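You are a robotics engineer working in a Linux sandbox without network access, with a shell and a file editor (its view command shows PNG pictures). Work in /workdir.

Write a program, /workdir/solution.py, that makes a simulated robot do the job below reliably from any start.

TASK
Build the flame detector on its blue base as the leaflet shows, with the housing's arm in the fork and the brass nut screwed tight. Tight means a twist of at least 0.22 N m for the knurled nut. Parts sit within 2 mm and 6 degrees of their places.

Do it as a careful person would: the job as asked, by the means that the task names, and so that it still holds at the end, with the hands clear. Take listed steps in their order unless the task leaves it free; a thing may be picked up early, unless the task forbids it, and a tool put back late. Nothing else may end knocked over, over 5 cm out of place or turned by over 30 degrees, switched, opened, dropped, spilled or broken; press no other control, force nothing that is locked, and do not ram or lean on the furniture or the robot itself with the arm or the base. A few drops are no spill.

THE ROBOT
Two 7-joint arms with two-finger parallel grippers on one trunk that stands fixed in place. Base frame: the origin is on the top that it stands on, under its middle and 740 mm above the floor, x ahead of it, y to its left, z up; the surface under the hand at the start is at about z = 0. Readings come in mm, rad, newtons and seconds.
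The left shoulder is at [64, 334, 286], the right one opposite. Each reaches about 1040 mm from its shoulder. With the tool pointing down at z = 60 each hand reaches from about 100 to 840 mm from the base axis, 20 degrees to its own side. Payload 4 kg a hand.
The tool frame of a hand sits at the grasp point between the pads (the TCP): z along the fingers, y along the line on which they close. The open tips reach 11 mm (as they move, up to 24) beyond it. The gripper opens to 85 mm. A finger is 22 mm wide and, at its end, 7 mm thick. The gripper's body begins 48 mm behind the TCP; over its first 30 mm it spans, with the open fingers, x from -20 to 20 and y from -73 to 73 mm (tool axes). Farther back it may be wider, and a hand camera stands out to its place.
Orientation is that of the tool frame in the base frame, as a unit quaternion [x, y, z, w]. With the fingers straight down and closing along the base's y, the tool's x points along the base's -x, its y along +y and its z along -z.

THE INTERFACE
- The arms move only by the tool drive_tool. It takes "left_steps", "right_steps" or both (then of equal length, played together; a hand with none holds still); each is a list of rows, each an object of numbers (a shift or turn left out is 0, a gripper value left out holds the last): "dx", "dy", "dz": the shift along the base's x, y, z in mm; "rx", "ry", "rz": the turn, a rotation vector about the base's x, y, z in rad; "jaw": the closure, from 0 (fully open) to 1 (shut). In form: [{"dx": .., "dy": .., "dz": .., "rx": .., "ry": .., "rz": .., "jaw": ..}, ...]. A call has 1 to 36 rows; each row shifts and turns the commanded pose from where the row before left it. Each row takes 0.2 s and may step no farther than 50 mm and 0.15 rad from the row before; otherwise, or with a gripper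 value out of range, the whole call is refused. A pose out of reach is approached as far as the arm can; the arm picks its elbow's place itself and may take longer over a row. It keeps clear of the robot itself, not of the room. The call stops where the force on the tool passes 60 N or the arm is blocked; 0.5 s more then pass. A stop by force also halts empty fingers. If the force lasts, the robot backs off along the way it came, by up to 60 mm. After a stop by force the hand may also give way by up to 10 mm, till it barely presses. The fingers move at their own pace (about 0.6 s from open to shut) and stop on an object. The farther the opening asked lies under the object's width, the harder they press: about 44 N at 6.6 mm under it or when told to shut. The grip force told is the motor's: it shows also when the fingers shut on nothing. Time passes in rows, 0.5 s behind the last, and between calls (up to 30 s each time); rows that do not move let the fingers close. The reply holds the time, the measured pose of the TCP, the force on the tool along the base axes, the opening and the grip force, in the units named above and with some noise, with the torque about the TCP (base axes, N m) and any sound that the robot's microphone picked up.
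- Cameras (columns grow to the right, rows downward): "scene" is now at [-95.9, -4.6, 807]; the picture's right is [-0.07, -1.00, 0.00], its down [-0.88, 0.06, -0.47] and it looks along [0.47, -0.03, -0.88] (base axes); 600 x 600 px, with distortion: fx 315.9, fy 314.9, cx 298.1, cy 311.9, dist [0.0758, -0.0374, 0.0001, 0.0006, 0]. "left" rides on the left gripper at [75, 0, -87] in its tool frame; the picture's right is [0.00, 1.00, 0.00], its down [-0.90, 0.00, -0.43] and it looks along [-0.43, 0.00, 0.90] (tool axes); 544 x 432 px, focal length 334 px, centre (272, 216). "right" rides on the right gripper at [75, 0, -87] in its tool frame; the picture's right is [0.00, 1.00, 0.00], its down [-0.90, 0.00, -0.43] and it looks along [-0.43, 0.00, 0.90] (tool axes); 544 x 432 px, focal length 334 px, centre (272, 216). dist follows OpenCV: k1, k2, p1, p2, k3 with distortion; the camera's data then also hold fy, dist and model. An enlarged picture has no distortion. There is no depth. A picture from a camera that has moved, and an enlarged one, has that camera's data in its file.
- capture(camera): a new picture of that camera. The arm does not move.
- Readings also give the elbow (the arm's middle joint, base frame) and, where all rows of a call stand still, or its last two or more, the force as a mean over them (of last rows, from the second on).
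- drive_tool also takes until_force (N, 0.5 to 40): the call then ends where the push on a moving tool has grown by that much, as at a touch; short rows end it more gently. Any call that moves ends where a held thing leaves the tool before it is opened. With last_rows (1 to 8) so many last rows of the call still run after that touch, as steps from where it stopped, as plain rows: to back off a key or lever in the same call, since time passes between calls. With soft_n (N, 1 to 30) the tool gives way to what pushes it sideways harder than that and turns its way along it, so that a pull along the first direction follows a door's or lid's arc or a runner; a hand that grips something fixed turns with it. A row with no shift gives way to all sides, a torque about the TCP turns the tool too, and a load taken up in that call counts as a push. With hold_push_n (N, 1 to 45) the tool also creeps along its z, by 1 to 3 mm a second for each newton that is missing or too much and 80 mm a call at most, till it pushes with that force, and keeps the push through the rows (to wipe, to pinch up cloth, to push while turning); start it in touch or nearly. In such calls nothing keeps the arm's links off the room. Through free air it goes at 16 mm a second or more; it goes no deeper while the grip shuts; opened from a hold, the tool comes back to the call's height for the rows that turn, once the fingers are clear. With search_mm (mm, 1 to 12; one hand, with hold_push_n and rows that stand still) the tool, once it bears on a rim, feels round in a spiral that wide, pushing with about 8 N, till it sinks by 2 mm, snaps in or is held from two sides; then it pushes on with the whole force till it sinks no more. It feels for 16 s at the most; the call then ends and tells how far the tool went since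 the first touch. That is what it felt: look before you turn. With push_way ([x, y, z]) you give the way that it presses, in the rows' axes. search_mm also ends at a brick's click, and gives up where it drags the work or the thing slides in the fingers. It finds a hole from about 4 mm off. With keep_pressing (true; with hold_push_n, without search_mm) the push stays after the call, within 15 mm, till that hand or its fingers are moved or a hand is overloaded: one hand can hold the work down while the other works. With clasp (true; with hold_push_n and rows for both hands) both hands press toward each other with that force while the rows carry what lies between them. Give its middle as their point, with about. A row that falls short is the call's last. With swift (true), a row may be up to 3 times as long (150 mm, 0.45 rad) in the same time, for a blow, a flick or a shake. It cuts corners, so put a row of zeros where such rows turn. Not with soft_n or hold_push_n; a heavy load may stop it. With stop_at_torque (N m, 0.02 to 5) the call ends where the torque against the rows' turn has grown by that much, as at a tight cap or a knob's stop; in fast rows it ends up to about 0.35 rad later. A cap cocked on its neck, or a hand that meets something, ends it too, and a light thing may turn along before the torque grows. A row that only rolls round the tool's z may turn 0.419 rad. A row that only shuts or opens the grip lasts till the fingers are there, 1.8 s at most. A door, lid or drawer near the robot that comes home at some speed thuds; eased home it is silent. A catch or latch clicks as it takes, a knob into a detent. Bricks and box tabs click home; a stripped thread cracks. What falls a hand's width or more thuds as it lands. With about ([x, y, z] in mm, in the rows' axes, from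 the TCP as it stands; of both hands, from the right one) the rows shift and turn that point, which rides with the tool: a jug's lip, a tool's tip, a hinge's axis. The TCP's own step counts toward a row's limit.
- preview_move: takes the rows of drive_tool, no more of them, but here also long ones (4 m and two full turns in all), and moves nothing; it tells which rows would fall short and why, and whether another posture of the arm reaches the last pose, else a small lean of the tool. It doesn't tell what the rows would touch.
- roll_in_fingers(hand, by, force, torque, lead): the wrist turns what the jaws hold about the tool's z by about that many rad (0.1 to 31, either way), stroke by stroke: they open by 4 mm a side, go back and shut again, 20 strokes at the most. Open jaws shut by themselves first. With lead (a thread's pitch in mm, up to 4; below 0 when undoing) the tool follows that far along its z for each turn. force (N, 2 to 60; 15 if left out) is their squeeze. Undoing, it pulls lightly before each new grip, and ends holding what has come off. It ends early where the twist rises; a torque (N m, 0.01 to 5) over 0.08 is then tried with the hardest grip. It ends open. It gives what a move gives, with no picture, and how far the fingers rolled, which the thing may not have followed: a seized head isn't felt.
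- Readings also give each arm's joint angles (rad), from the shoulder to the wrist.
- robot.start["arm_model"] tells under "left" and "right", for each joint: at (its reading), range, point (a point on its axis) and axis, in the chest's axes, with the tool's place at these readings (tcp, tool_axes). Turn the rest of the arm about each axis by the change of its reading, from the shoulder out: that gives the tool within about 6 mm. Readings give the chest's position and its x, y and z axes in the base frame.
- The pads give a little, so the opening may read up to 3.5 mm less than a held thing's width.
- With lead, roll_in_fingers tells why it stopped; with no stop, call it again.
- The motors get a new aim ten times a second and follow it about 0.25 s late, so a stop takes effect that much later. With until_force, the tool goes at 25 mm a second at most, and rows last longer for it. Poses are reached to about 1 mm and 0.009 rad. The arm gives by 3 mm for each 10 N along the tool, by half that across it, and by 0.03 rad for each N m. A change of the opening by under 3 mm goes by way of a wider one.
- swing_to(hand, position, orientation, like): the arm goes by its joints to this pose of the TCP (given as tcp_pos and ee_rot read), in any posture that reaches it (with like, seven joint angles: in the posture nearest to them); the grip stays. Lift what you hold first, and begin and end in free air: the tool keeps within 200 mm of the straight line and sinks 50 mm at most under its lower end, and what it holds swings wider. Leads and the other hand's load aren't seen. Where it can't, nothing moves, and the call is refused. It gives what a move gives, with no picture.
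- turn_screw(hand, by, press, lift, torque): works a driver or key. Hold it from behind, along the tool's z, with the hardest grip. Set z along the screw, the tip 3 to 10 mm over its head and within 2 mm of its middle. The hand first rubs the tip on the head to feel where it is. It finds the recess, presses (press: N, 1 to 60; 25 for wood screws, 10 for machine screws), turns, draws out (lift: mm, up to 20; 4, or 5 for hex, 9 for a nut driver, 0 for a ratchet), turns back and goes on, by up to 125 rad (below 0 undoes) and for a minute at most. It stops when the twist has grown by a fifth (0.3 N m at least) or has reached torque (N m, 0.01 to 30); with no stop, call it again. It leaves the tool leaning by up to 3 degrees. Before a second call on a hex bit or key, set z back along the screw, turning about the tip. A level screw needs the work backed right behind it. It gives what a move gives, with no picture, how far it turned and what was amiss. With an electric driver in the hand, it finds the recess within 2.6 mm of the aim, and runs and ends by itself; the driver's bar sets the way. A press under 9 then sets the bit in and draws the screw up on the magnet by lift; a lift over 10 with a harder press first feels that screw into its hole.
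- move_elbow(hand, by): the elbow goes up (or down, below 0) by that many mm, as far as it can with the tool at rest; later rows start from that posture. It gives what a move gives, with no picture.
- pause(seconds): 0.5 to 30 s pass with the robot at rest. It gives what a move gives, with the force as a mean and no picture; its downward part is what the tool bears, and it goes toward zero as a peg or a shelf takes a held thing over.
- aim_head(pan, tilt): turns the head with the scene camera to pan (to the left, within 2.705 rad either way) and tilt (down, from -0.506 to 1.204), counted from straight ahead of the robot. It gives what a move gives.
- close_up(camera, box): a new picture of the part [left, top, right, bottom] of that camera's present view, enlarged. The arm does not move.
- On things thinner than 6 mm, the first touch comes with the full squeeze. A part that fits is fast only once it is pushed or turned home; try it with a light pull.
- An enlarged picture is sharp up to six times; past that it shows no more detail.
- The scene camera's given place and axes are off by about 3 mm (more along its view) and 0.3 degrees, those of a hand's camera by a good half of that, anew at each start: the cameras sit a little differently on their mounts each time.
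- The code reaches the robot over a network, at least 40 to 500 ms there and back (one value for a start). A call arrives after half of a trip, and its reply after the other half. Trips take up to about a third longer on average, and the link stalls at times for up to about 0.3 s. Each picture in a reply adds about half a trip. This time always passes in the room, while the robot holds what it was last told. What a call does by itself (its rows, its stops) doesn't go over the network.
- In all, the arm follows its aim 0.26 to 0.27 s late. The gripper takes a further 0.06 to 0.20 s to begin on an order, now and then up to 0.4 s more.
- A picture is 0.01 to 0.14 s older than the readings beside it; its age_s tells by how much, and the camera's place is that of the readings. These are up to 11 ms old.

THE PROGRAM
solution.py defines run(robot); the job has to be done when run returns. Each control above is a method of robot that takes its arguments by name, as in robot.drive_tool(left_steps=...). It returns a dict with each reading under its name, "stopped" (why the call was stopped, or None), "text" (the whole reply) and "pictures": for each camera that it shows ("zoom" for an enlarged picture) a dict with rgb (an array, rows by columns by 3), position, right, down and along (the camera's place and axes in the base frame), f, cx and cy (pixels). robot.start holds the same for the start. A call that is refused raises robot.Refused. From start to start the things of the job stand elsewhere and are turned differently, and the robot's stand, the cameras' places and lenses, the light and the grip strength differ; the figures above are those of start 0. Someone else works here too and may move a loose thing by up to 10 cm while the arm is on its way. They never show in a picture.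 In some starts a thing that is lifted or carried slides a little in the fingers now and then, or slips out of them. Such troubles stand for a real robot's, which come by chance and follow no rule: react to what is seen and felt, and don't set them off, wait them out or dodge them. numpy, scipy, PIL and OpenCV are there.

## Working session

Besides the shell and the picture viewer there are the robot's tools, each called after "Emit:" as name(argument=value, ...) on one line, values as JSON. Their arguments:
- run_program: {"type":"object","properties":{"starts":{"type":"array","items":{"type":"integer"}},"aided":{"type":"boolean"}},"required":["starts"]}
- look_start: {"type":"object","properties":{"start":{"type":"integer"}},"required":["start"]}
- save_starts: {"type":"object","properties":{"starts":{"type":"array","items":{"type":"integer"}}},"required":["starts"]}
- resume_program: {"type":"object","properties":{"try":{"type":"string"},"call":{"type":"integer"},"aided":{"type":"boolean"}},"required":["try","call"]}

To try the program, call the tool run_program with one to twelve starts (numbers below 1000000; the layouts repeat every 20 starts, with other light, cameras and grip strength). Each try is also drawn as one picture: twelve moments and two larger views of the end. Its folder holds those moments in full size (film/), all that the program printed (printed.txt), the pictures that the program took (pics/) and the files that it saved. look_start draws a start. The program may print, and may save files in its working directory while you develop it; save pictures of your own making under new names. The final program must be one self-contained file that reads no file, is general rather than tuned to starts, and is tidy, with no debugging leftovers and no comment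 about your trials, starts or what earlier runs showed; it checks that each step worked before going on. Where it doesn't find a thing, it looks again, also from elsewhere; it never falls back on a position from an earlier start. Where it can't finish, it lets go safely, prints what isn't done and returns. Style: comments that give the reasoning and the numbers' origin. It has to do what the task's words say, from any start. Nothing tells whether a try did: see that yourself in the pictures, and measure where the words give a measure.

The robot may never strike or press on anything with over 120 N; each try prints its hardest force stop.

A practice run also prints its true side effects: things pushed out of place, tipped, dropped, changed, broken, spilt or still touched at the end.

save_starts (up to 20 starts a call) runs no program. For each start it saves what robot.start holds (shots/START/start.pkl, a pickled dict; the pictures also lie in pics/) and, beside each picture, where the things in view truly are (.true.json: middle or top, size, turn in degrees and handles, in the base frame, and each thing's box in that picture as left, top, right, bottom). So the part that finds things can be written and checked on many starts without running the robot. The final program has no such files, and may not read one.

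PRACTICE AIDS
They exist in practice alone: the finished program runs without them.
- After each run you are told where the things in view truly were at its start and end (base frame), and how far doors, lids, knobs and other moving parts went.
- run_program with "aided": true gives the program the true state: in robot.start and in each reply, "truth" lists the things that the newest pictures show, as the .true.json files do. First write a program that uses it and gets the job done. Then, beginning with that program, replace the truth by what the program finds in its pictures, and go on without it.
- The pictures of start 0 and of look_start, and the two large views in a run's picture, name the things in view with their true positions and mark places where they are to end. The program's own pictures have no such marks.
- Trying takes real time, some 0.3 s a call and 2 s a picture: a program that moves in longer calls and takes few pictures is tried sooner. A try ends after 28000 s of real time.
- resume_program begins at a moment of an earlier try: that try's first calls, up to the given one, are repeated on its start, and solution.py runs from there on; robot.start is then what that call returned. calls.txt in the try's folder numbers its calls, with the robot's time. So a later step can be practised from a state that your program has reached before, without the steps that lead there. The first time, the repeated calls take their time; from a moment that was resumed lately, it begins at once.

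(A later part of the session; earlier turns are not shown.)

```bash
cd /workdir && ls && wc -l src/*.py && cat src/p7_job.py
```

```text
all_truth.txt
dev
lg.sh
m.png
m2.png
m_scene.png
mk.sh
o1.txt
o2.txt
pics
runs
shots
solution.py
src
start0
  194 src/p1_shapes.py
  116 src/p2_models.py
  183 src/p3_hand.py
  319 src/p4_vision.py
   90 src/p5_survey.py
  102 src/p6_plan.py
  339 src/p7_job.py
 1343 total


# ---------------------------------------------------------------- the job

class Job:
    """What is known of the table, and the steps that change it."""

    def __init__(self, robot):
        self.robot, self.state = robot, dict(robot.start)
        self.hands = [Hand(robot, name, self.state) for name in ('left', 'right')]
        self.base, self.fixtures = None, []
        self.built = []  # the parts in place, with their poses in the base's frame
        self.loose, self.doubtful = [], []

    # -- what is where

    def stack(self):
        return [self.base, *(Match(m.part, self.base.pose @ m.pose) for m in self.built)]

    def solids(self, but=None):
        return [s for m in self.stack() if m.part is not but for s in placed(m.part.solids, m.pose)]

    def cloud(self, but=None):
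        """Points on everything that the hands must not touch."""
        things = [*self.fixtures, *(self.stack() if self.base else []), *(m for m in self.loose if m is not but)]
        points = [BODY, *(apply(m.pose, m.part.skin) for m in things)]
        points += [apply(m.pose, TISSUE) for m in things if m.part in BOXES]
        points = np.vstack(points)
        return points[points[:, 2] > 1]

    def survey(self):
        """Takes both arms out of the head camera's sight and finds everything that is not yet built in."""
        for hand in sorted(self.hands, key=lambda h: -h.side * h.pose[1, 3]):
            self.park(hand)
        self.robot.aim_head(pan=0, tilt=1.15)
        wide = self.robot.capture(camera='scene')['pictures']['scene']
        lens = np.array([[wide['f'], 0, wide['cx']], [0, wide.get('fy', wide['f']), wide['cy']], [0, 0, 1]])
        tiles = []
        for x, y in itertools.product((90, 290, 490), (-375, -125, 125, 375)):  # each is enlarged about six times
            corners = apply(inv(camera_pose(wide)), [(x + a, y + b, 0) for a in (-105, 105) for b in (-130, 130)])
            pixels = cv2.projectPoints(corners, np.zeros(3), np.zeros(3), lens,
                                       np.array(wide.get('dist', np.zeros(5)), float))[0][:, 0]
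            box = np.clip(np.r_[pixels.min(0), pixels.max(0)], 0, np.tile(wide['rgb'].shape[1::-1], 2))
            tiles.append(self.robot.close_up(camera='scene', box=box.tolist())['pictures']['zoom'])
        plan = plan_view(wide, tiles)
        base, others = spot_fixtures(plan)
        if base.share < .35:
            raise Trouble('the blue base is not in sight')
        self.base, self.fixtures = base, [m for m in others if m.share > .25 or m.part is LEAFLET]
        wanted = list(dict.fromkeys(step.part for step in STEPS[len(self.built):]))
        clear, self.doubtful = spot_parts(plan, [*self.stack(), *self.fixtures], wanted)
        self.loose = []
        for match in clear:
            have = sum(m.part is match.part for m in self.loose)
            need = sum(step.part is match.part for step in STEPS[len(self.built):])
            (self.loose if have < need else self.doubtful).append(match)
        self.doubtful.sort(key=lambda m: -m.score)
        self.surveyed = True

    def follow_base(self, T):
        """Takes a hand camera's pose of the base. The first after a survey also shows the head camera's error."""
        error = T[:3, 3] - self.base.pose[:3, 3]
        if self.surveyed and np.linalg.norm(error) < 18:
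            for match in (*self.fixtures, *self.loose, *self.doubtful):
                match.pose = shift(*error[:2]) @ match.pose
        self.base.pose, self.surveyed = T, False

    # -- getting about

    def park(self, hand):
        """High up and out to its side, the hand hides nothing and leaves room for the other."""
        if not hand.parked:
            if self.base:
                self.travel(hand, shift(300, 400 * hand.side, 300) @ spin(np.pi) @ DOWN, False)
            else:
                hand.move(shift(-40, 0, 380 - hand.pose[2, 3]) @ hand.pose)
            hand.swing_to(shift(300, 480 * hand.side, 360) @ spin(np.pi) @ DOWN)
            hand.parked = True

    def travel(self, hand, goal, alone=True, opening=None, but=None):
        """Takes the hand to goal by the lowest way that clears everything and that the arm can follow."""
        for other in self.hands if alone else ():
            if other is not hand:
                self.park(other)
        hand.aim, hand.parked = hand.pose, False
        start, roll, cloud = hand.aim, hand.roll_to(goal), self.cloud(but)
        boxes = with_load(hand, max(hand.opening, opening or 0))
        need = np.minimum(14, np.minimum(clearance(start, boxes, cloud), clearance(goal, boxes, cloud)) - 1.5)
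        hubs = [(x, y) for x in (260, 180) for y in ((start[1, 3] + goal[1, 3]) / 2, 0)] + [(380, start[1, 3])]
        for hub, height in itertools.product([None, *hubs], (0, 110, 140, 175, 220, 300)):
            first, last = (shift(z=max(0, height - T[2, 3])) @ T for T in (start, goal))
            between = hand.path(last, 30, first, roll)
            if hub:
                share = 1 - np.abs(np.linspace(-1, 1, len(between) + 1))[1:]
                bend = np.r_[hub - (first[:2, 3] + last[:2, 3]) / 2, 0]
                between = [shift(*bend * s) @ T for s, T in zip(share, between)]
            path = [start]
            for T in [first, *between, goal]:
                path += hand.path(T, 35, path[-1]) if np.abs(T - path[-1]).max() > 1e-6 else []
            path = path[1:]
            if all((clearance(T, boxes, cloud) >= need).all() for T in path[::-1]) and hand.can_follow(path):
                stop = hand.follow(path, opening)
                if stop:
                    raise Trouble(f'the {hand.name} arm was stopped on its way: {stop}')
                hand.settle(goal, 3, 3)
                return
        raise Trouble(f'the {hand.name} hand has no clear way')

    def vantages(self, hand, point, distance):
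        """Free poses that have the point that far down the tool's axis, the easiest first."""
        found, cloud = [], nearby(self.cloud(), point)
        for pitch, back in itertools.product((0, .25, -.25), (distance, distance + 45)):
            for a in around(16):
                T = shift(*point) @ spin(a) @ DOWN @ pose(turn((0, pitch, 0))) @ shift(z=-back)
                cost = strain(hand, T)
                if cost is not None and clearance(T, with_load(hand), cloud).min() > 12:
                    found.append((cost + .2 * abs(wrap(heading(T[:3, 0]) - heading(hand.pose[:3, 0]))), T))
            if len(found) > 4:
                break
        return [T for _, T in sorted(found, key=lambda f: f[0])]

    # -- measuring

    def see_base(self, view, screens, radius):
        """The base in a hand camera's view, within radius of where it was."""
        T = self.base.pose
        P, D = outline(placed(BASE.solids, T), view.eye, 3, screens)
        P, D = apply(inv(T), P), D @ T[:3, :3]
        turns = np.arange(-.1, .11, .025) if radius < 30 else np.arange(-.7, .71, .035)
        small = view.reduced(1 / view.scale(self.base.middle))
        T = small.search([(T @ spin(a), P.mean(0), P, D) for a in turns], radius, 1 if radius < 30 else 2)[0][1]
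        return fit(BASE, T, [view], LEVEL, screens, start=1.5)

    def calibrate(self, hand):
        """Views of the base with the wrist turned far apart tell the camera's error from the base's place."""
        views, headings = [], []
        for _ in range(3):
            choices = self.vantages(hand, apply(self.base.pose, (0, 0, 40)), 125)
            if not choices:
                raise Trouble('the base cannot be looked at')
            self.travel(hand, max(choices[:10], key=lambda T: min([abs(wrap(heading(T[:3, 0]) - h)) for h in headings],
                                                                  default=0)))
            headings.append(heading(hand.pose[:3, 0]))
            views.append(hand.look(apply(self.base.pose, (0, 0, 25)), 88))
            match = self.see_base(views[-1], self.solids(BASE) + hand.fingers(), 20)
            if match.share < .4:
                raise Trouble('the base is not where it was seen')
            views[-1].found = match.pose
        T = pose(views[0].found[:3, :3], np.mean([v.found[:3, 3] for v in views], 0) * (1, 1, 0))
        given = views[0].camera
        # The cameras are off by about 2 mm and 0.2 degrees.
        match = fit(BASE, T, views, LEVEL, self.solids(BASE), start=2.5, mount=(2, 2, 2.5, .004, .004, .004))
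        if match.share < .4:
            raise Trouble('the views of the base do not agree')
        hand.fix = inv(given) @ views[0].camera
        self.follow_base(match.pose)

    def rest_level(self, match, views, screens):
        """If the part stands upright on the mat, a board or the plate, that fixes its height."""
        T = match.pose
        if match.part is RING and T[2, 2] < 0:
            T = match.pose = T @ shift(z=RING.height) @ pose(np.diag([1., -1., -1.]))
        floor = min((0, BOARD_TOP, PLATE_TOP), key=lambda z: abs(z - T[2, 3]) + 2 * (z == PLATE_TOP))
        if tilt(T) > .07 or abs(T[2, 3] - floor) > 4:
            return match
        middle = views[-1].cast(views[-1].project(match.middle), floor + match.part.middle[2])
        upright = pose(swing(T[:3, 2], UP) @ T[:3, :3], middle - match.part.middle)
        level = fit(match.part, upright, views, LEVEL, screens, start=.5)
        return level if level.share > match.share - .07 else match

    def sight(self, hand, part, point, radius):
        """Looks for the part near the point from where the hand is; gives the match and the view."""
        view = hand.look(point, radius + part.reach)
        screens = hand.fingers() + self.solids()
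        floor = floor_at(point, [self.base, *self.fixtures])
        match = recognise(part, view, view.reduced(2 / view.scale(point)), point, radius, floor, ANYHOW, screens, 8)
        return self.rest_level(match, [view], screens), view

    def find(self, part):
        """Confirms one of the survey's matches of the part with a hand camera."""
        for guess in [m for m in self.loose + self.doubtful if m.part is part][:5]:
            point = guess.middle
            for hand in sorted(self.hands, key=lambda h: self.effort(h, point)):
                if self.vantages(hand, point, 85):
                    break
            else:
                continue
            if hand.fix is None:
                self.calibrate(hand)
                point = guess.middle
            self.travel(hand, self.vantages(hand, point, 85)[0], opening=60)
            match, view = self.sight(hand, part, point, 16)
            self.loose = [m for m in self.loose if m is not guess]
            self.doubtful = [m for m in self.doubtful if m is not guess]
            if match.share > SEEN:
                match.views = [view]
                self.loose = [match] + [m for m in self.loose if np.linalg.norm((m.middle - match.middle)[:2]) > 10]
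                return match
        raise Trouble(f'the {part.name} is not where it was seen')

    def effort(self, hand, point):
        """A cost of using this hand there: the arms work best 300 to 600 mm from their feet."""
        distance = np.linalg.norm(point[:2] - hand.points[0, :2])
        return max(0, 290 - distance) / 30 + max(0, distance - 560) / 70 + distance / 1e3 + .5 * hand.parked + .5 * (hand.fix is None)

    def check(self, hand, thing):
        """Measures the thing again from where the hand is now."""
        view = hand.look(thing.middle, thing.part.reach + 8)
        screens = hand.fingers() + self.solids()
        views = thing.views[-1:] + [view]
        match = self.rest_level(refit(thing.part, thing.pose, views, FREE, screens), views, screens)
        if match.share < SEEN:
            raise Trouble(f'the {thing.part.name} is no longer where it was seen')
        thing.pose, thing.views = match.pose, views

    def check_load(self, hand, view=None, spread=(1.5, .6, 1, .015, .08, .08)):
        """Measures how the part sits in the fingers: they centre it along y, but it may slide or pivot on them."""
        part, tool = hand.load.part, hand.pose
        if abs(hand.opening - HOLDS[part][0]) > 4.5:
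            hand.load = None
            raise Trouble(f'the {part.name} is not in the fingers')
        T = tool @ hand.load.pose
        view = view or hand.look(apply(T, part.middle), part.reach + 10)
        match = refit(part, T, [view], spread, hand.fingers(), tool[:3, :3], (1.5, .8, 2, 0, .07, .07 * bool(part.folds)))
        if match.share < SEEN:
            raise Trouble(f'the {part.name} sits in the fingers otherwise than it was taken')
        hand.load = Match(part, inv(tool) @ match.pose)

    # -- taking and putting

    def seats(self, step, axis=None):
        """The step's seat at each spin that looks as in the leaflet."""
        T = shift(z=step.seat) if axis is None else shift(*axis, step.seat)
        return [self.base.pose @ T @ spin(a) for a in around(step.part.folds or 12)]

    def pick(self, hand, thing, grip):
        part, width = thing.part, HOLDS[thing.part][0]
        if hand.fix is None:
            self.calibrate(hand)
        self.travel(hand, thing.pose @ grip @ shift(z=-BACK), opening=width + SPARE + 6)
        self.check(hand, thing)
        depth = ((apply(inv(grip), part.skin)[:, 2].min() - tip_reach(width) - 6))
        hand.move(thing.pose @ grip @ shift(z=max(depth, -BACK)), opening=width + SPARE)
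        hand.settle(thing.pose @ grip @ shift(z=max(depth, -BACK)), 1, 2)
        if hand.feel(thing.pose @ grip, 5, 4):
            raise Trouble(f'the fingers touched something on their way to the {part.name}')
        hand.settle(thing.pose @ grip, .7, .5)
        self.check(hand, thing)
        held = inv(hand.pose) @ thing.pose
        hand.jaws(width - 9)
        self.loose = [m for m in self.loose if m is not thing]
        hand.load = Match(part, shift(y=-apply(held, (0, 0, HOLDS[part][1]))[1]) @ held)
        if hand.move(hand.aim @ shift(z=-30), 10):
            raise Trouble(f'the {part.name} did not come away with the fingers')
        self.check_load(hand)

    def find_axis(self, hand, step, view):
        """Where the step's guide stands, in the base's frame. It has some play, so it is measured itself."""
        screens = hand.fingers() + placed(hand.load.part.solids, hand.pose @ hand.load.pose)
        guide = next(m for m in self.stack()[::-1] if m.part is step.guide)
        match = fit(guide.part, guide.pose, [view], LEVEL, screens + self.solids(guide.part), start=1.2)
        if match.share < .4:
            raise Trouble('the base is not where it was')
        if guide.part is BASE:
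            self.follow_base(match.pose)
        return apply(inv(self.base.pose), match.pose[:3, 3])[:2]

    def insert(self, hand, step):
        part = step.part
        options = list(landings(hand, part, inv(hand.load.pose), self.seats(step), step.latest - step.seat,
                                nearby(self.cloud(), self.base.middle)))
        if not options:
            raise Trouble(f'the {part.name} cannot be put in as it is held')
        _, seat, short = min(options, key=lambda o: o[0] + .3 * abs(hand.roll_to(o[1] @ inv(hand.load.pose))))
        seat = inv(self.base.pose) @ seat
        top = max(m.pose[2, 3] + m.part.height for m in self.stack())

        def tool(z, axis=(0, 0)):
            return self.base.pose @ shift(*axis, z - step.seat) @ seat @ inv(hand.load.pose)

        self.travel(hand, tool(top + 14))
        for attempt in range(3):
            view = hand.look(apply(self.base.pose, (0, 0, top + 5)), 60 if step.guide is BASE else 42)
            self.check_load(hand, view)
            axis = self.find_axis(hand, step, view)
            if top > step.entry + 1:
                hand.settle(tool(top + 3, axis), .8)
                hand.feel(tool(step.entry + 2.5, axis), 6, 3)
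            hand.settle(tool(step.entry + 2.5, axis), .4)
            hand.feel(tool(step.seat + (short or -1.5), axis), 8, 1.5)
            z = (hand.pose @ hand.load.pose)[2, 3]
            if z < min(step.latest, step.seat + short + 2) + .5:
                break
            hand.settle(tool(top + 14, axis), 2, 2)
        else:
            raise Trouble(f'the {part.name} does not go in')
        built = inv(self.base.pose) @ hand.pose @ hand.load.pose
        hand.jaws(HOLDS[part][0] + SPARE)
        hand.load = None
        return Match(part, shift(*axis, step.seat) @ spin(heading(built[:3, 0])))

    def inspect(self, hand, put):
        """Backs the hand off and measures the part in its place."""
        T = self.base.pose @ put.pose
        hand.move(shift(z=25) @ hand.aim, 8)
        hand.move(shift(z=20) @ hand.aim, opening=70)
        view = hand.look(apply(T, put.part.middle), put.part.reach + 12)
        return fit(put.part, T, [view], (.4, .4, 3, .1, .1, .1), self.solids() + hand.fingers(), start=1.2)

    def build(self, step):
        thing = self.find(step.part)
        hands = {hand: self.effort(hand, thing.middle) for hand in self.hands}
        choice = choose_grip(hands, thing, self.cloud(thing), self.seats(step), step.latest - step.seat,
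                             nearby(self.cloud(thing), self.base.middle))
        if not choice:
            raise Trouble(f'the {step.part.name} cannot be gripped where it is')
        hand, grip = choice
        self.pick(hand, thing, grip)
        put = self.insert(hand, step)
        if step.part is NUT:
            self.screw(hand, put)
        seen = self.inspect(hand, put)
        self.built.append(put)
        return hand

    def screw(self, hand, put):
        T = self.base.pose @ put.pose
        seen = self.inspect(hand, put)
        G = shift(*seen.pose[:3, 3]) @ spin(heading(hand.pose[:3, 0]) - np.pi) @ grips(NUT)[0][1]
        hand.move(G @ shift(z=-20), opening=54)
        hand.feel(G, 5, 4)
        hand.settle(G)
        for _ in range(3):
            hand.call('roll_in_fingers', hand=hand.name, by=31, force=15, torque=.3, lead=1.5)

    def run(self):
        self.survey()
        for step in STEPS:
            self.build(step)
```

```bash
cd /workdir && cat lg.sh mk.sh dev/trace_tail.py && ./lg.sh 013 | tail -40; ls runs/013*
```

```text
#!/bin/sh
# lg.sh RUN [from pattern]: compact log
sed -n "/${2:-.}/,\$p" /workdir/runs/$1*/log.txt | sed 's/\[ */[/g; s/ *\]/]/g; s/  */ /g; s/\. / /g; s/until_force/uf/' | cut -c1-${W:-190}
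#!/bin/sh
# mk.sh [tail files]: builds solution.py from src/ (and development tails)
cd /workdir; cat src/p*.py "$@" > solution.py; python3 -c "import ast;ast.parse(open('solution.py').read())"


# ======== development tracing (not part of the final program)
import time, pickle, traceback, sys
from PIL import Image
np.set_printoptions(precision=1, suppress=True, linewidth=200)
_log = open('log.txt', 'w', buffering=1)
_n = [0, 0]
def L(*a): print(*a, file=_log)
def _P(T): return '%s t%.1f h%.0f' % (T[:3, 3], np.degrees(min(tilt(T), np.pi - tilt(T))), np.degrees(heading(T[:3, 0])))
class _Spy:
    def __init__(s, r): s._r = r
    def __getattr__(s, k):
        f = getattr(s._r, k)
        if k in ('start', 'Refused'): return f
        def g(**a):
            _n[0] += 1
            r = f(**a)
            if r.get('truth'): s.truth = r['truth']
            if r.get('sound') or 'sound' in r['text'].lower() or 'leant' in r['text']: L('   TEXT', [l for l in r['text'].split('\n') if 'sound' in l.lower() or 'leant' in l])
            return r
        return g
_call = Hand.call
def _c(self, control, **a):
    rows = a.get(self.name + '_steps', [])
    aim = self.aim
    r = _call(self, control, **a)
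    if 'until_force' in a or r['stopped'] or control != 'drive_tool' or (len(rows) == 1 and 'dx' not in rows[0]) or np.abs(self.reading('ft_force')).max() > 4.5: L('  #%d t%.0f %s %s n%d %s -> %s err %s rot %.1f F %s op %.1f gf %.0f q3 %.2f q7 %.2f %s' % (_n[0], r['t'], self.name[0], control[:5], len(rows), {k: v for k, v in a.items() if k in ('until_force', 'by', 'torque', 'hold_push_n')} or '', _P(self.pose), self.pose[:3, 3] - aim[:3, 3], np.degrees(np.linalg.norm(rotvec(self.pose @ inv(aim)))), np.array(self.reading('ft_force')), self.opening, self.reading('gripper_force'), self.reading('joint angles')[2], self.reading('joint angles')[6], (r['stopped'] or '')[:90]))
    if control not in ('drive_tool', 'swing_to') or 'out of reach' in r['text']: L('     ', ' '.join(l for l in r['text'].split('\n') if not l.startswith(('left_', 'right_', 'chest', 'head', 't:')))[:600])
    return r
Hand.call = _c
_settle = Hand.settle
def _s(self, goal, *a):
    n = _n[0]; _settle(self, goal, *a)
    L('  #%d settle x%d %s err %s q3 %.2f q7 %.2f' % (_n[0], _n[0] - n, _P(self.pose), self.pose[:3, 3] - goal[:3, 3], self.reading('joint angles')[2], self.reading('joint angles')[6]))
Hand.settle = _s
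_fit = fit
_depth = [0]
def _draw(part, T, view, screens, text):
    im = view.rgb.copy()
    for u in view.project(outline(placed(part.solids, T), view.eye, edge_gap(part), screens)[0]): cv2.circle(im, (int(u[0] * 4 - 2), int(u[1] * 4 - 2)), 3, (255, 0, 0), -1, cv2.LINE_AA, 2)
    _n[1] += 1
    cv2.putText(im, '%d %s' % (_n[1], text), (3, 16), 0, .55, (255, 255, 0), 1)
    Image.fromarray(im).save('v%03d.jpg' % _n[1], quality=88)
def _traced(_fit):
    def _f(part, T, views, spread=FREE, screens=(), *a, **k):
        _depth[0] += 1
        try: m = _fit(part, T, views, spread, screens, *a, **k)
        finally: _depth[0] -= 1
        who = sys._getframe(1).f_code.co_name
        if not _depth[0] and who != 'rest_level':
            _draw(part, m.pose, views[-1], screens, '%s %.2f' % (who, m.share))
            L('   v%d %s %s sh %.2f %s moved %s' % (_n[1], who, part.name.split()[-1], m.share, _P(m.pose), m.pose[:3, 3] - T[:3, 3]))
        return m
    return _f
fit = _traced(fit); refit = _traced(refit)
def _quiet(f, show=False):
    def g(*a, **k):
        _depth[0] += 1; t0 = time.process_time()
        try: r = f(*a, **k)
        finally: _depth[0] -= 1
        if show and not _depth[0]:
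            _draw(r.part, r.pose, a[1], (), 'recognise %.2f' % r.share)
            L('   recognise v%d %s sh %.2f sc %.0f %s tilt %.0f' % (_n[1], r.part.name, r.share, r.score, _P(r.pose), np.degrees(tilt(r.pose))))
        return r
    return g
recognise = _quiet(recognise, True); spot_fixtures = _quiet(spot_fixtures); spot_parts = _quiet(spot_parts)
def _wrap(name):
    f = getattr(Job, name)
    def g(self, *a, **k):
        t0 = time.process_time()
        if name not in ('travel', 'check', 'sight', 'check_load', 'find_axis'): L('>', name, *[getattr(getattr(x, 'part', x), 'name', '') for x in a])
        try: r = f(self, *a, **k)
        except Trouble as t:
            if not hasattr(t, 'told'): t.told = 1; L('!! TROUBLE in', name, t)
            raise
        if name == 'survey':
            for m in [self.base] + self.loose: L('   ', m.part.name, '%.2f %.0f' % (m.share, m.score), _P(m.pose))
        if name == 'calibrate': L('    fix', a[0].fix[:3, 3], np.degrees(rotvec(a[0].fix)) * 10, _P(self.base.pose))
        if name == 'check_load': L('    load', _P(a[0].load.pose))
        if time.process_time() - t0 > 3 and name != 'build': L('   (%s cpu %.0f)' % (name, time.process_time() - t0))
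        return r
    setattr(Job, name, g)
for _k in [k for k, v in vars(Job).items() if callable(v) and k not in ('__init__', 'run', 'stack', 'solids', 'cloud', 'effort', 'seats', 'vantages', 'follow_base', 'rest_level', 'see_base', 'park')]: _wrap(_k)
_cg = choose_grip
def choose_grip(*a, **k):
    t0 = time.process_time(); r = _cg(*a, **k)
    L('   grip', r and (r[0].name, _P(r[1]), 'world', _P(a[1].pose @ r[1])), 'cpu %.1f' % (time.process_time() - t0))
    return r
_run = globals().get('run')
def run(robot):
    spy = _Spy(robot)
    try: (_run or (lambda r: Job(r).run()))(spy)
    except Exception:
        tb = ''.join(l for l in traceback.format_exc().splitlines(True) if l.startswith('  File') and ' in g' not in l or not l.startswith(' ')); L(tb); print(tb[-150:])
    L('calls', _n[0], 'cpu', time.process_time())
> survey
 #2 t11 l swing n0 -> [300.3 479.7 360.3] t0.1 h0 err [-183.5 95 -19.7] rot 179.8 F [-0.6 0.4 -0.1] op 85.3 gf 0 q3 0.12 q7 0.55 
 #4 t19 r swing n0 -> [299.9 -480.5 360.] t0.1 h0 err [-112.7 -399 -20.] rot 180.0 F [-0.1 -0.3 0.] op 85.2 gf 0 q3 0.03 q7 0.56 
 base 0.70 779 [362.1 48.8 -0.] t0.0 h2
 knurled nut 0.72 144 [400.1 350.1 0.1] t0.0 h-146
 housing 0.60 153 [274.1 226.8 8.6] t0.5 h-90
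 castle chimney 0.67 128 [384.4 180 2.6] t0.7 h-151
 insulator ring 0.57 74 [302.4 -109.6 0.6] t0.4 h165
 insulator ring 0.58 67 [266.3 -275.3 5.6] t33.6 h119
 flame jet 0.61 40 [321.7 -277 -0.2] t2.4 h-173
 collector tube 0.51 33 [242.1 -199.7 9.4] t0.7 h150
 (survey cpu 22)
> build flame jet
> find flame jet
> calibrate right
 #21 settle x1 [362.4 48.9 165.8] t0.4 h-0 err [0.3 0.1 0.8] q3 -0.55 q7 -1.20
 v1 see_base base sh 0.46 [364.2 45.7 -0.7] t0.1 h1 moved [-0.9 -0.1 -0.7]
 #24 settle x0 [361.5 47.9 166.3] t0.5 h135 err [-0.6 -0.9 1.3] q3 -1.14 q7 0.80
 v2 see_base base sh 0.35 [365.9 47.1 -0.] t0.0 h1 moved [-1.6 0.7 -0.]
!! TROUBLE in calibrate the base is not where it was seen
Traceback (most recent call last):
 File "solution.py", line 1436, in run
 File "solution.py", line 1436, in <lambda>
 File "solution.py", line 1343, in run
 File "solution.py", line 1315, in build
 File "solution.py", line 1193, in find
 File "solution.py", line 1151, in calibrate
<run_path>.Trouble: the base is not where it was seen

calls 25 cpu 22.569071566
calls.txt
film
film.png
log.txt
pics
printed.txt
solution.py
v001.jpg
v002.jpg
```

```bash
cd /workdir && cat src/p1_shapes.py src/p2_models.py
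```

```text
"""Builds the flame detector: jet, housing, ring, tube, ring, chimney and nut, in the leaflet's order.

Every part is found by matching the edges of a 3D model to the pictures: roughly in a survey by the
head camera, then exactly with a hand camera. The steel parts mirror the mat, so edges are used
rather than colour. Lengths are in mm, angles in rad, and poses are 4 x 4 matrices.
"""
import itertools
from collections import namedtuple
from functools import cached_property, lru_cache

import cv2
import numpy as np
from numpy.lib.stride_tricks import sliding_window_view
from scipy.spatial.transform import Rotation

UP = np.array([0., 0., 1.])


# ---------------------------------------------------------------- poses

def pose(R=np.eye(3), p=(0, 0, 0)):
    T = np.eye(4)
    T[:3, :3], T[:3, 3] = R, p
    return T


def shift(x=0., y=0., z=0.):
    return pose(p=(x, y, z))


def turn(vector):
    return cv2.Rodrigues(np.asarray(vector, float))[0]


def spin(angle):
    return pose(turn((0, 0, angle)))


def rotvec(R):
    return Rotation.from_matrix(R[:3, :3]).as_rotvec()


def inv(T):
    return pose(T[:3, :3].T, -T[:3, :3].T @ T[:3, 3])


def apply(T, points):
    return np.asarray(points, float) @ T[:3, :3].T + T[:3, 3]


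def nudge(x):
    """The pose of a small shift x[:3] and turn x[3:]."""
    return pose(turn(x[3:]), x[:3])


def unit(v):
    return v / np.maximum(np.linalg.norm(v, axis=-1, keepdims=True), 1e-12)


def angle(a, b):
    return float(np.arccos(np.clip(unit(a) @ unit(b), -1, 1)))


def swing(a, b):
    """The shortest turn that takes direction a to direction b."""
    axis = np.cross(a, b)
    if np.linalg.norm(axis) < 1e-9:
        axis = np.cross(a, (1, 0, 0) if abs(a[0]) < .9 else (0, 1, 0))
    return turn(unit(axis) * angle(a, b))


def tilt(T):
    return angle(T[:3, 2], UP)


def heading(v):
    return float(np.arctan2(v[1], v[0]))


def wrap(a):
    return (a + np.pi) % (2 * np.pi) - np.pi


def around(count):
    return np.arange(count) * 2 * np.pi / count


# ---------------------------------------------------------------- solids

def line(a, b, gap):
    """Points about gap apart on the line from a to b, and its direction at each."""
    a, b = np.asarray(a, float), np.asarray(b, float)
    n = max(1, round(np.linalg.norm(b - a) / gap))
    return a + np.outer((np.arange(n) + .5) / n, b - a), np.tile(unit(b - a), (n, 1))


class Round:
    """A turned solid: its profile runs anticlockwise through (radius, height); soft corners show no edge."""

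    def __init__(self, profile, at=np.eye(4), soft=()):
        self.profile, self.at, self.soft = np.array(profile, float), at, soft
        self.z0 = self.profile[:, 1].min()
        # A raster of the profile in 0.1 mm cells, shrunk by one so that grazing rays pass.
        cells = np.round((self.profile - (0, self.z0)) * 10).astype(np.int32) + (0, 1)
        solid = np.zeros(cells.max(0)[::-1] + 2, np.uint8)
        self.solid = cv2.erode(cv2.fillPoly(solid, [cells], 1), np.ones((3, 3), np.uint8)) > 0
        r, z1 = self.profile.max(0)
        self.box = np.array([(-r, -r, self.z0), (r, r, z1)])

    def holds(self, P):
        r = np.minimum(np.hypot(P[..., 0], P[..., 1]) * 10 + .5, self.solid.shape[1] - 1)
        z = np.clip((P[..., 2] - self.z0) * 10 + 1.5, 0, self.solid.shape[0] - 1)
        return self.solid[z.astype(int), r.astype(int)]

    def edges(self, eye, gap):
        for i, ((r, z), (r2, z2)) in enumerate(zip(self.profile, np.roll(self.profile, -1, 0))):
            if r > 0 and i not in self.soft:
                a = around(max(8, int(2 * np.pi * r / gap)))
                c, s = np.cos(a), np.sin(a)
                yield np.c_[r * c, r * s, z + 0 * a], np.c_[-s, c, 0 * a]
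            if z2 - z > 1.4:  # an outer wall, longer than a chamfer: its two outlines, where the sight grazes it
                k = (r + (r2 - r) / (z2 - z) * (eye[2] - z)) / max(np.hypot(*eye[:2]), 1e-6)
                for a in heading(eye) + np.arccos(k) * np.array([-1, 1]) if abs(k) < .98 else ():
                    c, s = np.cos(a), np.sin(a)
                    yield line((r * c, r * s, z), (r2 * c, r2 * s, z2), gap)

    def skin(self, gap):
        rims = [line((*a, 0), (*b, 0), gap)[0][:, :2] for a, b in zip(self.profile, np.roll(self.profile, -1, 0))]
        return np.array([(r * np.cos(a), r * np.sin(a), z) for r, z in np.vstack([self.profile, *rims])
                         for a in around(max(1, int(2 * np.pi * r / gap) + 1))])


class Prism:
    """A solid with a convex, anticlockwise outline between two heights."""

    def __init__(self, corners, z0, z1, at=np.eye(4)):
        self.corners, self.at = np.array(corners, float), at
        side = np.roll(self.corners, -1, 0) - self.corners
        self.normals = unit(np.c_[side[:, 1], -side[:, 0]])
        self.reach = (self.normals * self.corners).sum(1)
        self.box = np.array([(*self.corners.min(0), z0), (*self.corners.max(0), z1)])

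    def holds(self, P):
        inside = (P[..., 2] > self.box[0, 2] + .1) & (P[..., 2] < self.box[1, 2] - .1)
        return inside & (P[..., :2] @ self.normals.T < self.reach - .1).all(-1)

    def edges(self, eye, gap):
        z0, z1 = self.box[:, 2]
        for a, b in zip(self.corners, np.roll(self.corners, -1, 0)):
            yield line((*a, z0), (*b, z0), gap)
            yield line((*a, z1), (*b, z1), gap)
            if z1 - z0 > 1:
                yield line((*a, z0), (*a, z1), gap)

    def skin(self, gap):
        axes = [np.linspace(a, b, int((b - a) / gap) + 2) for a, b in self.box.T]
        P = np.stack(np.meshgrid(*axes), -1).reshape(-1, 3)
        return P[(P[:, None] == self.box).any((1, 2))]


def block(x0, x1, y0, y1, z0, z1, at=np.eye(4)):
    return Prism([(x0, y0), (x1, y0), (x1, y1), (x0, y1)], z0, z1, at)


def placed(solids, T):
    """Solids with their poses, when the thing that they make up stands at T."""
    return [(solid, T @ solid.at) for solid in solids]


def unhidden(P, eye, things):
    """Which of the points P can be seen from eye past the placed solids."""
    seen = np.ones(len(P), bool)
    for solid, T in things:
        start = apply(inv(T), P)
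        way = unit(apply(inv(T), eye) - start) + 1e-9
        # Only the stretch of each ray inside the solid's bounding box is probed, finest at its start.
        cuts = (solid.box[:, None] - start) / way
        near, far = np.maximum(cuts.min(0).max(1), .45), cuts.max(0).min(1)
        i = np.flatnonzero(seen & (far > near))
        steps = near[i, None] + (far - near)[i, None] * np.linspace(.03, .99, 28) ** 1.6
        seen[i] = ~solid.holds(start[i, None] + way[i, None] * steps[..., None]).any(1)
    return seen


def outline(things, eye, gap, screens=()):
    """Points on the edges of the placed solids that eye sees, and the edges' directions there."""
    P, D = [], []
    for solid, T in things:
        for p, d in solid.edges(apply(inv(T), eye), gap):
            P.append(apply(T, p))
            D.append(d @ T[:3, :3].T)
    P, D = np.vstack(P), np.vstack(D)
    seen = unhidden(P, eye, [*things, *screens])
    return P[seen], D[seen]


# ---------------------------------------------------------------- the things, as measured in close-ups

class Part:
    """A part's model: z runs along its axis, from the end that goes down."""

    def __init__(self, name, turned, details=(), folds=0, coarse=None, gap=3.5):
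        self.name, self.solids = name, [*turned, *details]
        self.coarse = coarse or turned  # a stand-in that looks the same at every spin
        self.folds = folds  # how often it repeats in a turn about its axis; 0 if the spin does not show
        self.skin = np.vstack([apply(s.at, s.skin(gap)) for s in self.solids])
        self.height = self.skin[:, 2].max()
        self.middle = np.array([0, 0, self.height / 2])
        self.reach = np.linalg.norm(self.skin - self.middle, axis=1).max()
        self.plain = Part(name, self.coarse, gap=gap) if details else self


def rod(radius, z0, z1, at=np.eye(4)):
    return Round([(0, z0), (radius, z0), (radius, z1), (0, z1)], at)


PLATE_TOP = 14.
BASE = Part('base', [
    Round([(0, 25.6), (26.9, 25.6), (26.9, 39), (26.1, 40), (11, 40), (11, 47.5), (9.5, 49), (4.9, 49), (4, 48), (4, 20),
           (0, 20)])], [
    block(-69.8, 69.8, -54.7, 54.7, 2, PLATE_TOP), block(-27.7, 27.7, -27.7, 27.7, PLATE_TOP, 25.6),
    block(-50.2, 50.2, -50.2, -36, PLATE_TOP, 14.15),  # the label
    *[Round([(0, PLATE_TOP), (2.95, PLATE_TOP), (2.95, 64), (1.15, 65.7), (0, 65.7)], shift(40, y)) for y in (-8.8, 8.8)],  # the fork
    *[Round([(1.5, PLATE_TOP), (3.2, PLATE_TOP), (3.2, 15.3), (1.5, 15.3)], shift(x, y), soft=(0, 1))
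      for x in (-58, 58) for y in (-43, 43)]], folds=1)
JET_ENDS = [Round([(0, 0), (3.1, 0), (3.6, .6), (3.6, 13.8), (0, 13.8)]),
            Round([(0, 23.5), (2.92, 23.5), (2.92, 27.9), (1.08, 34.4), (0, 34.4)], soft=(2,))]
JET = Part('flame jet', JET_ENDS, [Prism([(6.88 * np.cos(a), 6.88 * np.sin(a)) for a in around(6) + np.pi / 6], 13.8, 23.5)],
           folds=6, coarse=[*JET_ENDS, rod(6.5, 13.8, 23.5)])
HOUSING = Part('housing', [
    Round([(12.5, 0), (16.2, 0), (17, .9), (17, 29.2), (16.55, 30), (16.55, 48.6), (15.5, 50), (12.9, 50), (11.95, 49),
           (11.95, 32.5), (7, 32.5), (7, 28.6), (11.55, 28.6), (11.55, 1)], soft=(1, 4, 5))], [
    Round([(0, 16.2), (4.95, 16.2), (4.95, 49.5), (2.8, 49.5), (2.8, 57.5), (0, 57.5)],
          pose(turn((0, np.pi / 2, 0)), (0, 0, 17)), soft=(1,))], folds=1)
RING = Part('insulator ring', [
    Round([(7.3, 0), (10.7, 0), (11.5, .8), (11.5, 7.2), (10.7, 8), (7.3, 8), (6.47, 7.2), (6.47, .8)])])
TUBE = Part('collector tube', [
    Round([(4.05, 0), (5.2, 0), (5.94, .8), (5.94, 12.1), (10.93, 12.1), (10.93, 13.8), (5.94, 13.8), (5.94, 35.1),
           (5.2, 36), (4.05, 36)])])
CHIMNEY = Part('castle chimney', [
    Round([(6.6, 0), (14.92, 0), (14.92, 2.7), (10.95, 2.7), (10.95, 23.1), (10.2, 24), (6.6, 24)])],
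    [block(7.1, 9.9, -2.9, 2.9, 24, 29, spin(a)) for a in around(4)], folds=4)
NUT = Part('knurled nut', [
    Round([(17.2, 0), (20.3, 0), (21.15, .8), (21.15, 14.2), (20, 15), (11.75, 15), (11.75, 11.8), (17.2, 11.8)], soft=(1, 3))])

# How each part is held: its width there, the height on its axis of the middle of the grip, and how far the
# finger tips reach past that. They stay just clear of the boss, the housing's step and rim, and the flanges.
HOLDS = {JET: (12, 19.5, 4), HOUSING: (33, 40, 8.5), RING: (23, 5.6, 2.2), TUBE: (12, 30, 6.5), CHIMNEY: (22, 14, 8),
         NUT: (42, 8, 5)}

# The leaflet's steps. Heights are those of the part's lower end over the base's underside: seat where it belongs,
# entry where it first meets its guide, and latest where it is held well enough by that to be let go.
Step = namedtuple('Step', 'part guide seat entry latest')
STEPS = [Step(JET, BASE, 35, 49, 43), Step(HOUSING, BASE, 40, 54, 44), Step(RING, HOUSING, 72.4, 90, 88.8),
         Step(TUBE, HOUSING, 68.3, 81, 76.5), Step(RING, TUBE, 82.1, 104.3, 92), Step(CHIMNEY, TUBE, 90.1, 104.3, 98),
         Step(NUT, CHIMNEY, 89, 107.5, 94)]

# What else stands on the table; each has its front toward -y.
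BOARD_TOP = 8.
SLAB = [block(-75, 75, -85, 85, 0, BOARD_TOP), block(-45.4, 45.4, -81.7, -70.5, BOARD_TOP, 8.15)]
SOCKETS = Part('sockets', [Round([(a, BOARD_TOP), (b, BOARD_TOP), (b, z), (a, z)], shift(x, -34.3))
                           for x, a, b, z in ((-38, 4.3, 8, 22), (38.4, 6.4, 10.2, 20.5))])
BOARD = Part('board', SLAB, gap=3)
SOCKET_BOARD = Part('board with sockets', SLAB + SOCKETS.solids, gap=3)
BOXES = [Part('wipes', [block(-60, 60, -57.5, 57.5, 0, 80), rod(24, 80, 80.2)], gap=10),
         Part('gloves', [block(-65, 65, -60, 60, 0, 70), rod(24, 70, 70.2)], gap=10)]
TISSUE = rod(28, 70, 110).skin(10)  # it sticks out of each box
LEAN = pose(turn((1.068, 0, 0)), (0, 0, 2))  # the leaflet leans back by 0.55 mm per mm from its lower edge
LEAFLET = Part('leaflet', [block(-210, 210, 0, 300, -2, 0, LEAN)],
               coarse=[block(x, x + 82, 0, 135, -2, 0, LEAN) for x in np.linspace(-209, 127, 5)], gap=10)

# The robot's trunk: its foot and the bracket on that, the arms' feet, and the pole that leans back to the head.
TRUNK = [rod(48, 0, 45), block(-40, 32, -34, 34, 45, 86), block(-40, 72, -27, 27, 86, 106),
         *[rod(50, 0, 340, shift(60, y)) for y in (-332, 332)]]
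BODY = np.vstack([apply(s.at, s.skin(6)) for s in TRUNK[:3]] +
                 [apply(s.at, s.skin(14)) for s in (*TRUNK[3:], rod(18, 100, 700, pose(turn((0, -.13, 0)), (15, 0, 0))))])


def tip_reach(opening):
    """How far the finger tips reach beyond the TCP, as felt by touching the table."""
    return float(np.interp(opening, (0, 12, 23, 34, 42, 60, 85), (23.9, 24.2, 24, 23.2, 22.2, 19, 10.8)))


def hand_boxes(opening):
    """Boxes (low corner, high corner) round the hand, in the tool frame."""
    w, t = opening / 2, tip_reach(opening)
    finger = [((-11, w, t - 38), (11, w + 7.5, t)),  # pad
              ((-8, w, t - 38), (8, w + 14, t - 7)),  # its backing
              ((-15, w, t - 54), (15, w + 26, t - 38))]  # its joint
    mirrored = [((a[0], -b[1], a[2]), (b[0], -a[1], b[2])) for a, b in finger]
    knuckles = 64 + opening * .11  # 73 when fully open
    return np.array(finger + mirrored + [
        ((-20, -knuckles, -105), (20, knuckles, t - 54)),
        ((-20, -42, -80), (20, 42, -48)),  # palm
        ((-32, -42, -105), (32, 42, -80)), ((-39, -42, -145), (39, 42, -105)),  # gripper body
        ((30, -28, -130), (102, 28, -68)),  # camera
        ((-48, -48, -190), (85, 48, -140)),  # wrist with its bulge
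        ((-48, -48, -360), (48, 48, -190))], float)


def clearance(T, boxes, cloud):
    """How far each of the boxes, carried at T, stays from the points of cloud and from the table."""
    corners = np.stack([boxes[:, i, [0, 1, 2]] for i in itertools.product((0, 1), repeat=3)], 1)
    gaps = apply(T, corners)[..., 2].min(1)
    P = apply(inv(T), cloud).astype(np.float32)
    P = P[((P > boxes[:, 0].min(0) - 30) & (P < boxes[:, 1].max(0) + 30)).all(1)]
    for i, (low, high) in enumerate(boxes if len(P) else ()):
        out = np.maximum(low - P, P - high)
        gaps[i] = min(gaps[i], (np.linalg.norm(np.maximum(out, 0), axis=1) + np.minimum(out.max(1), 0)).min())
    return np.minimum(gaps, 30)
```

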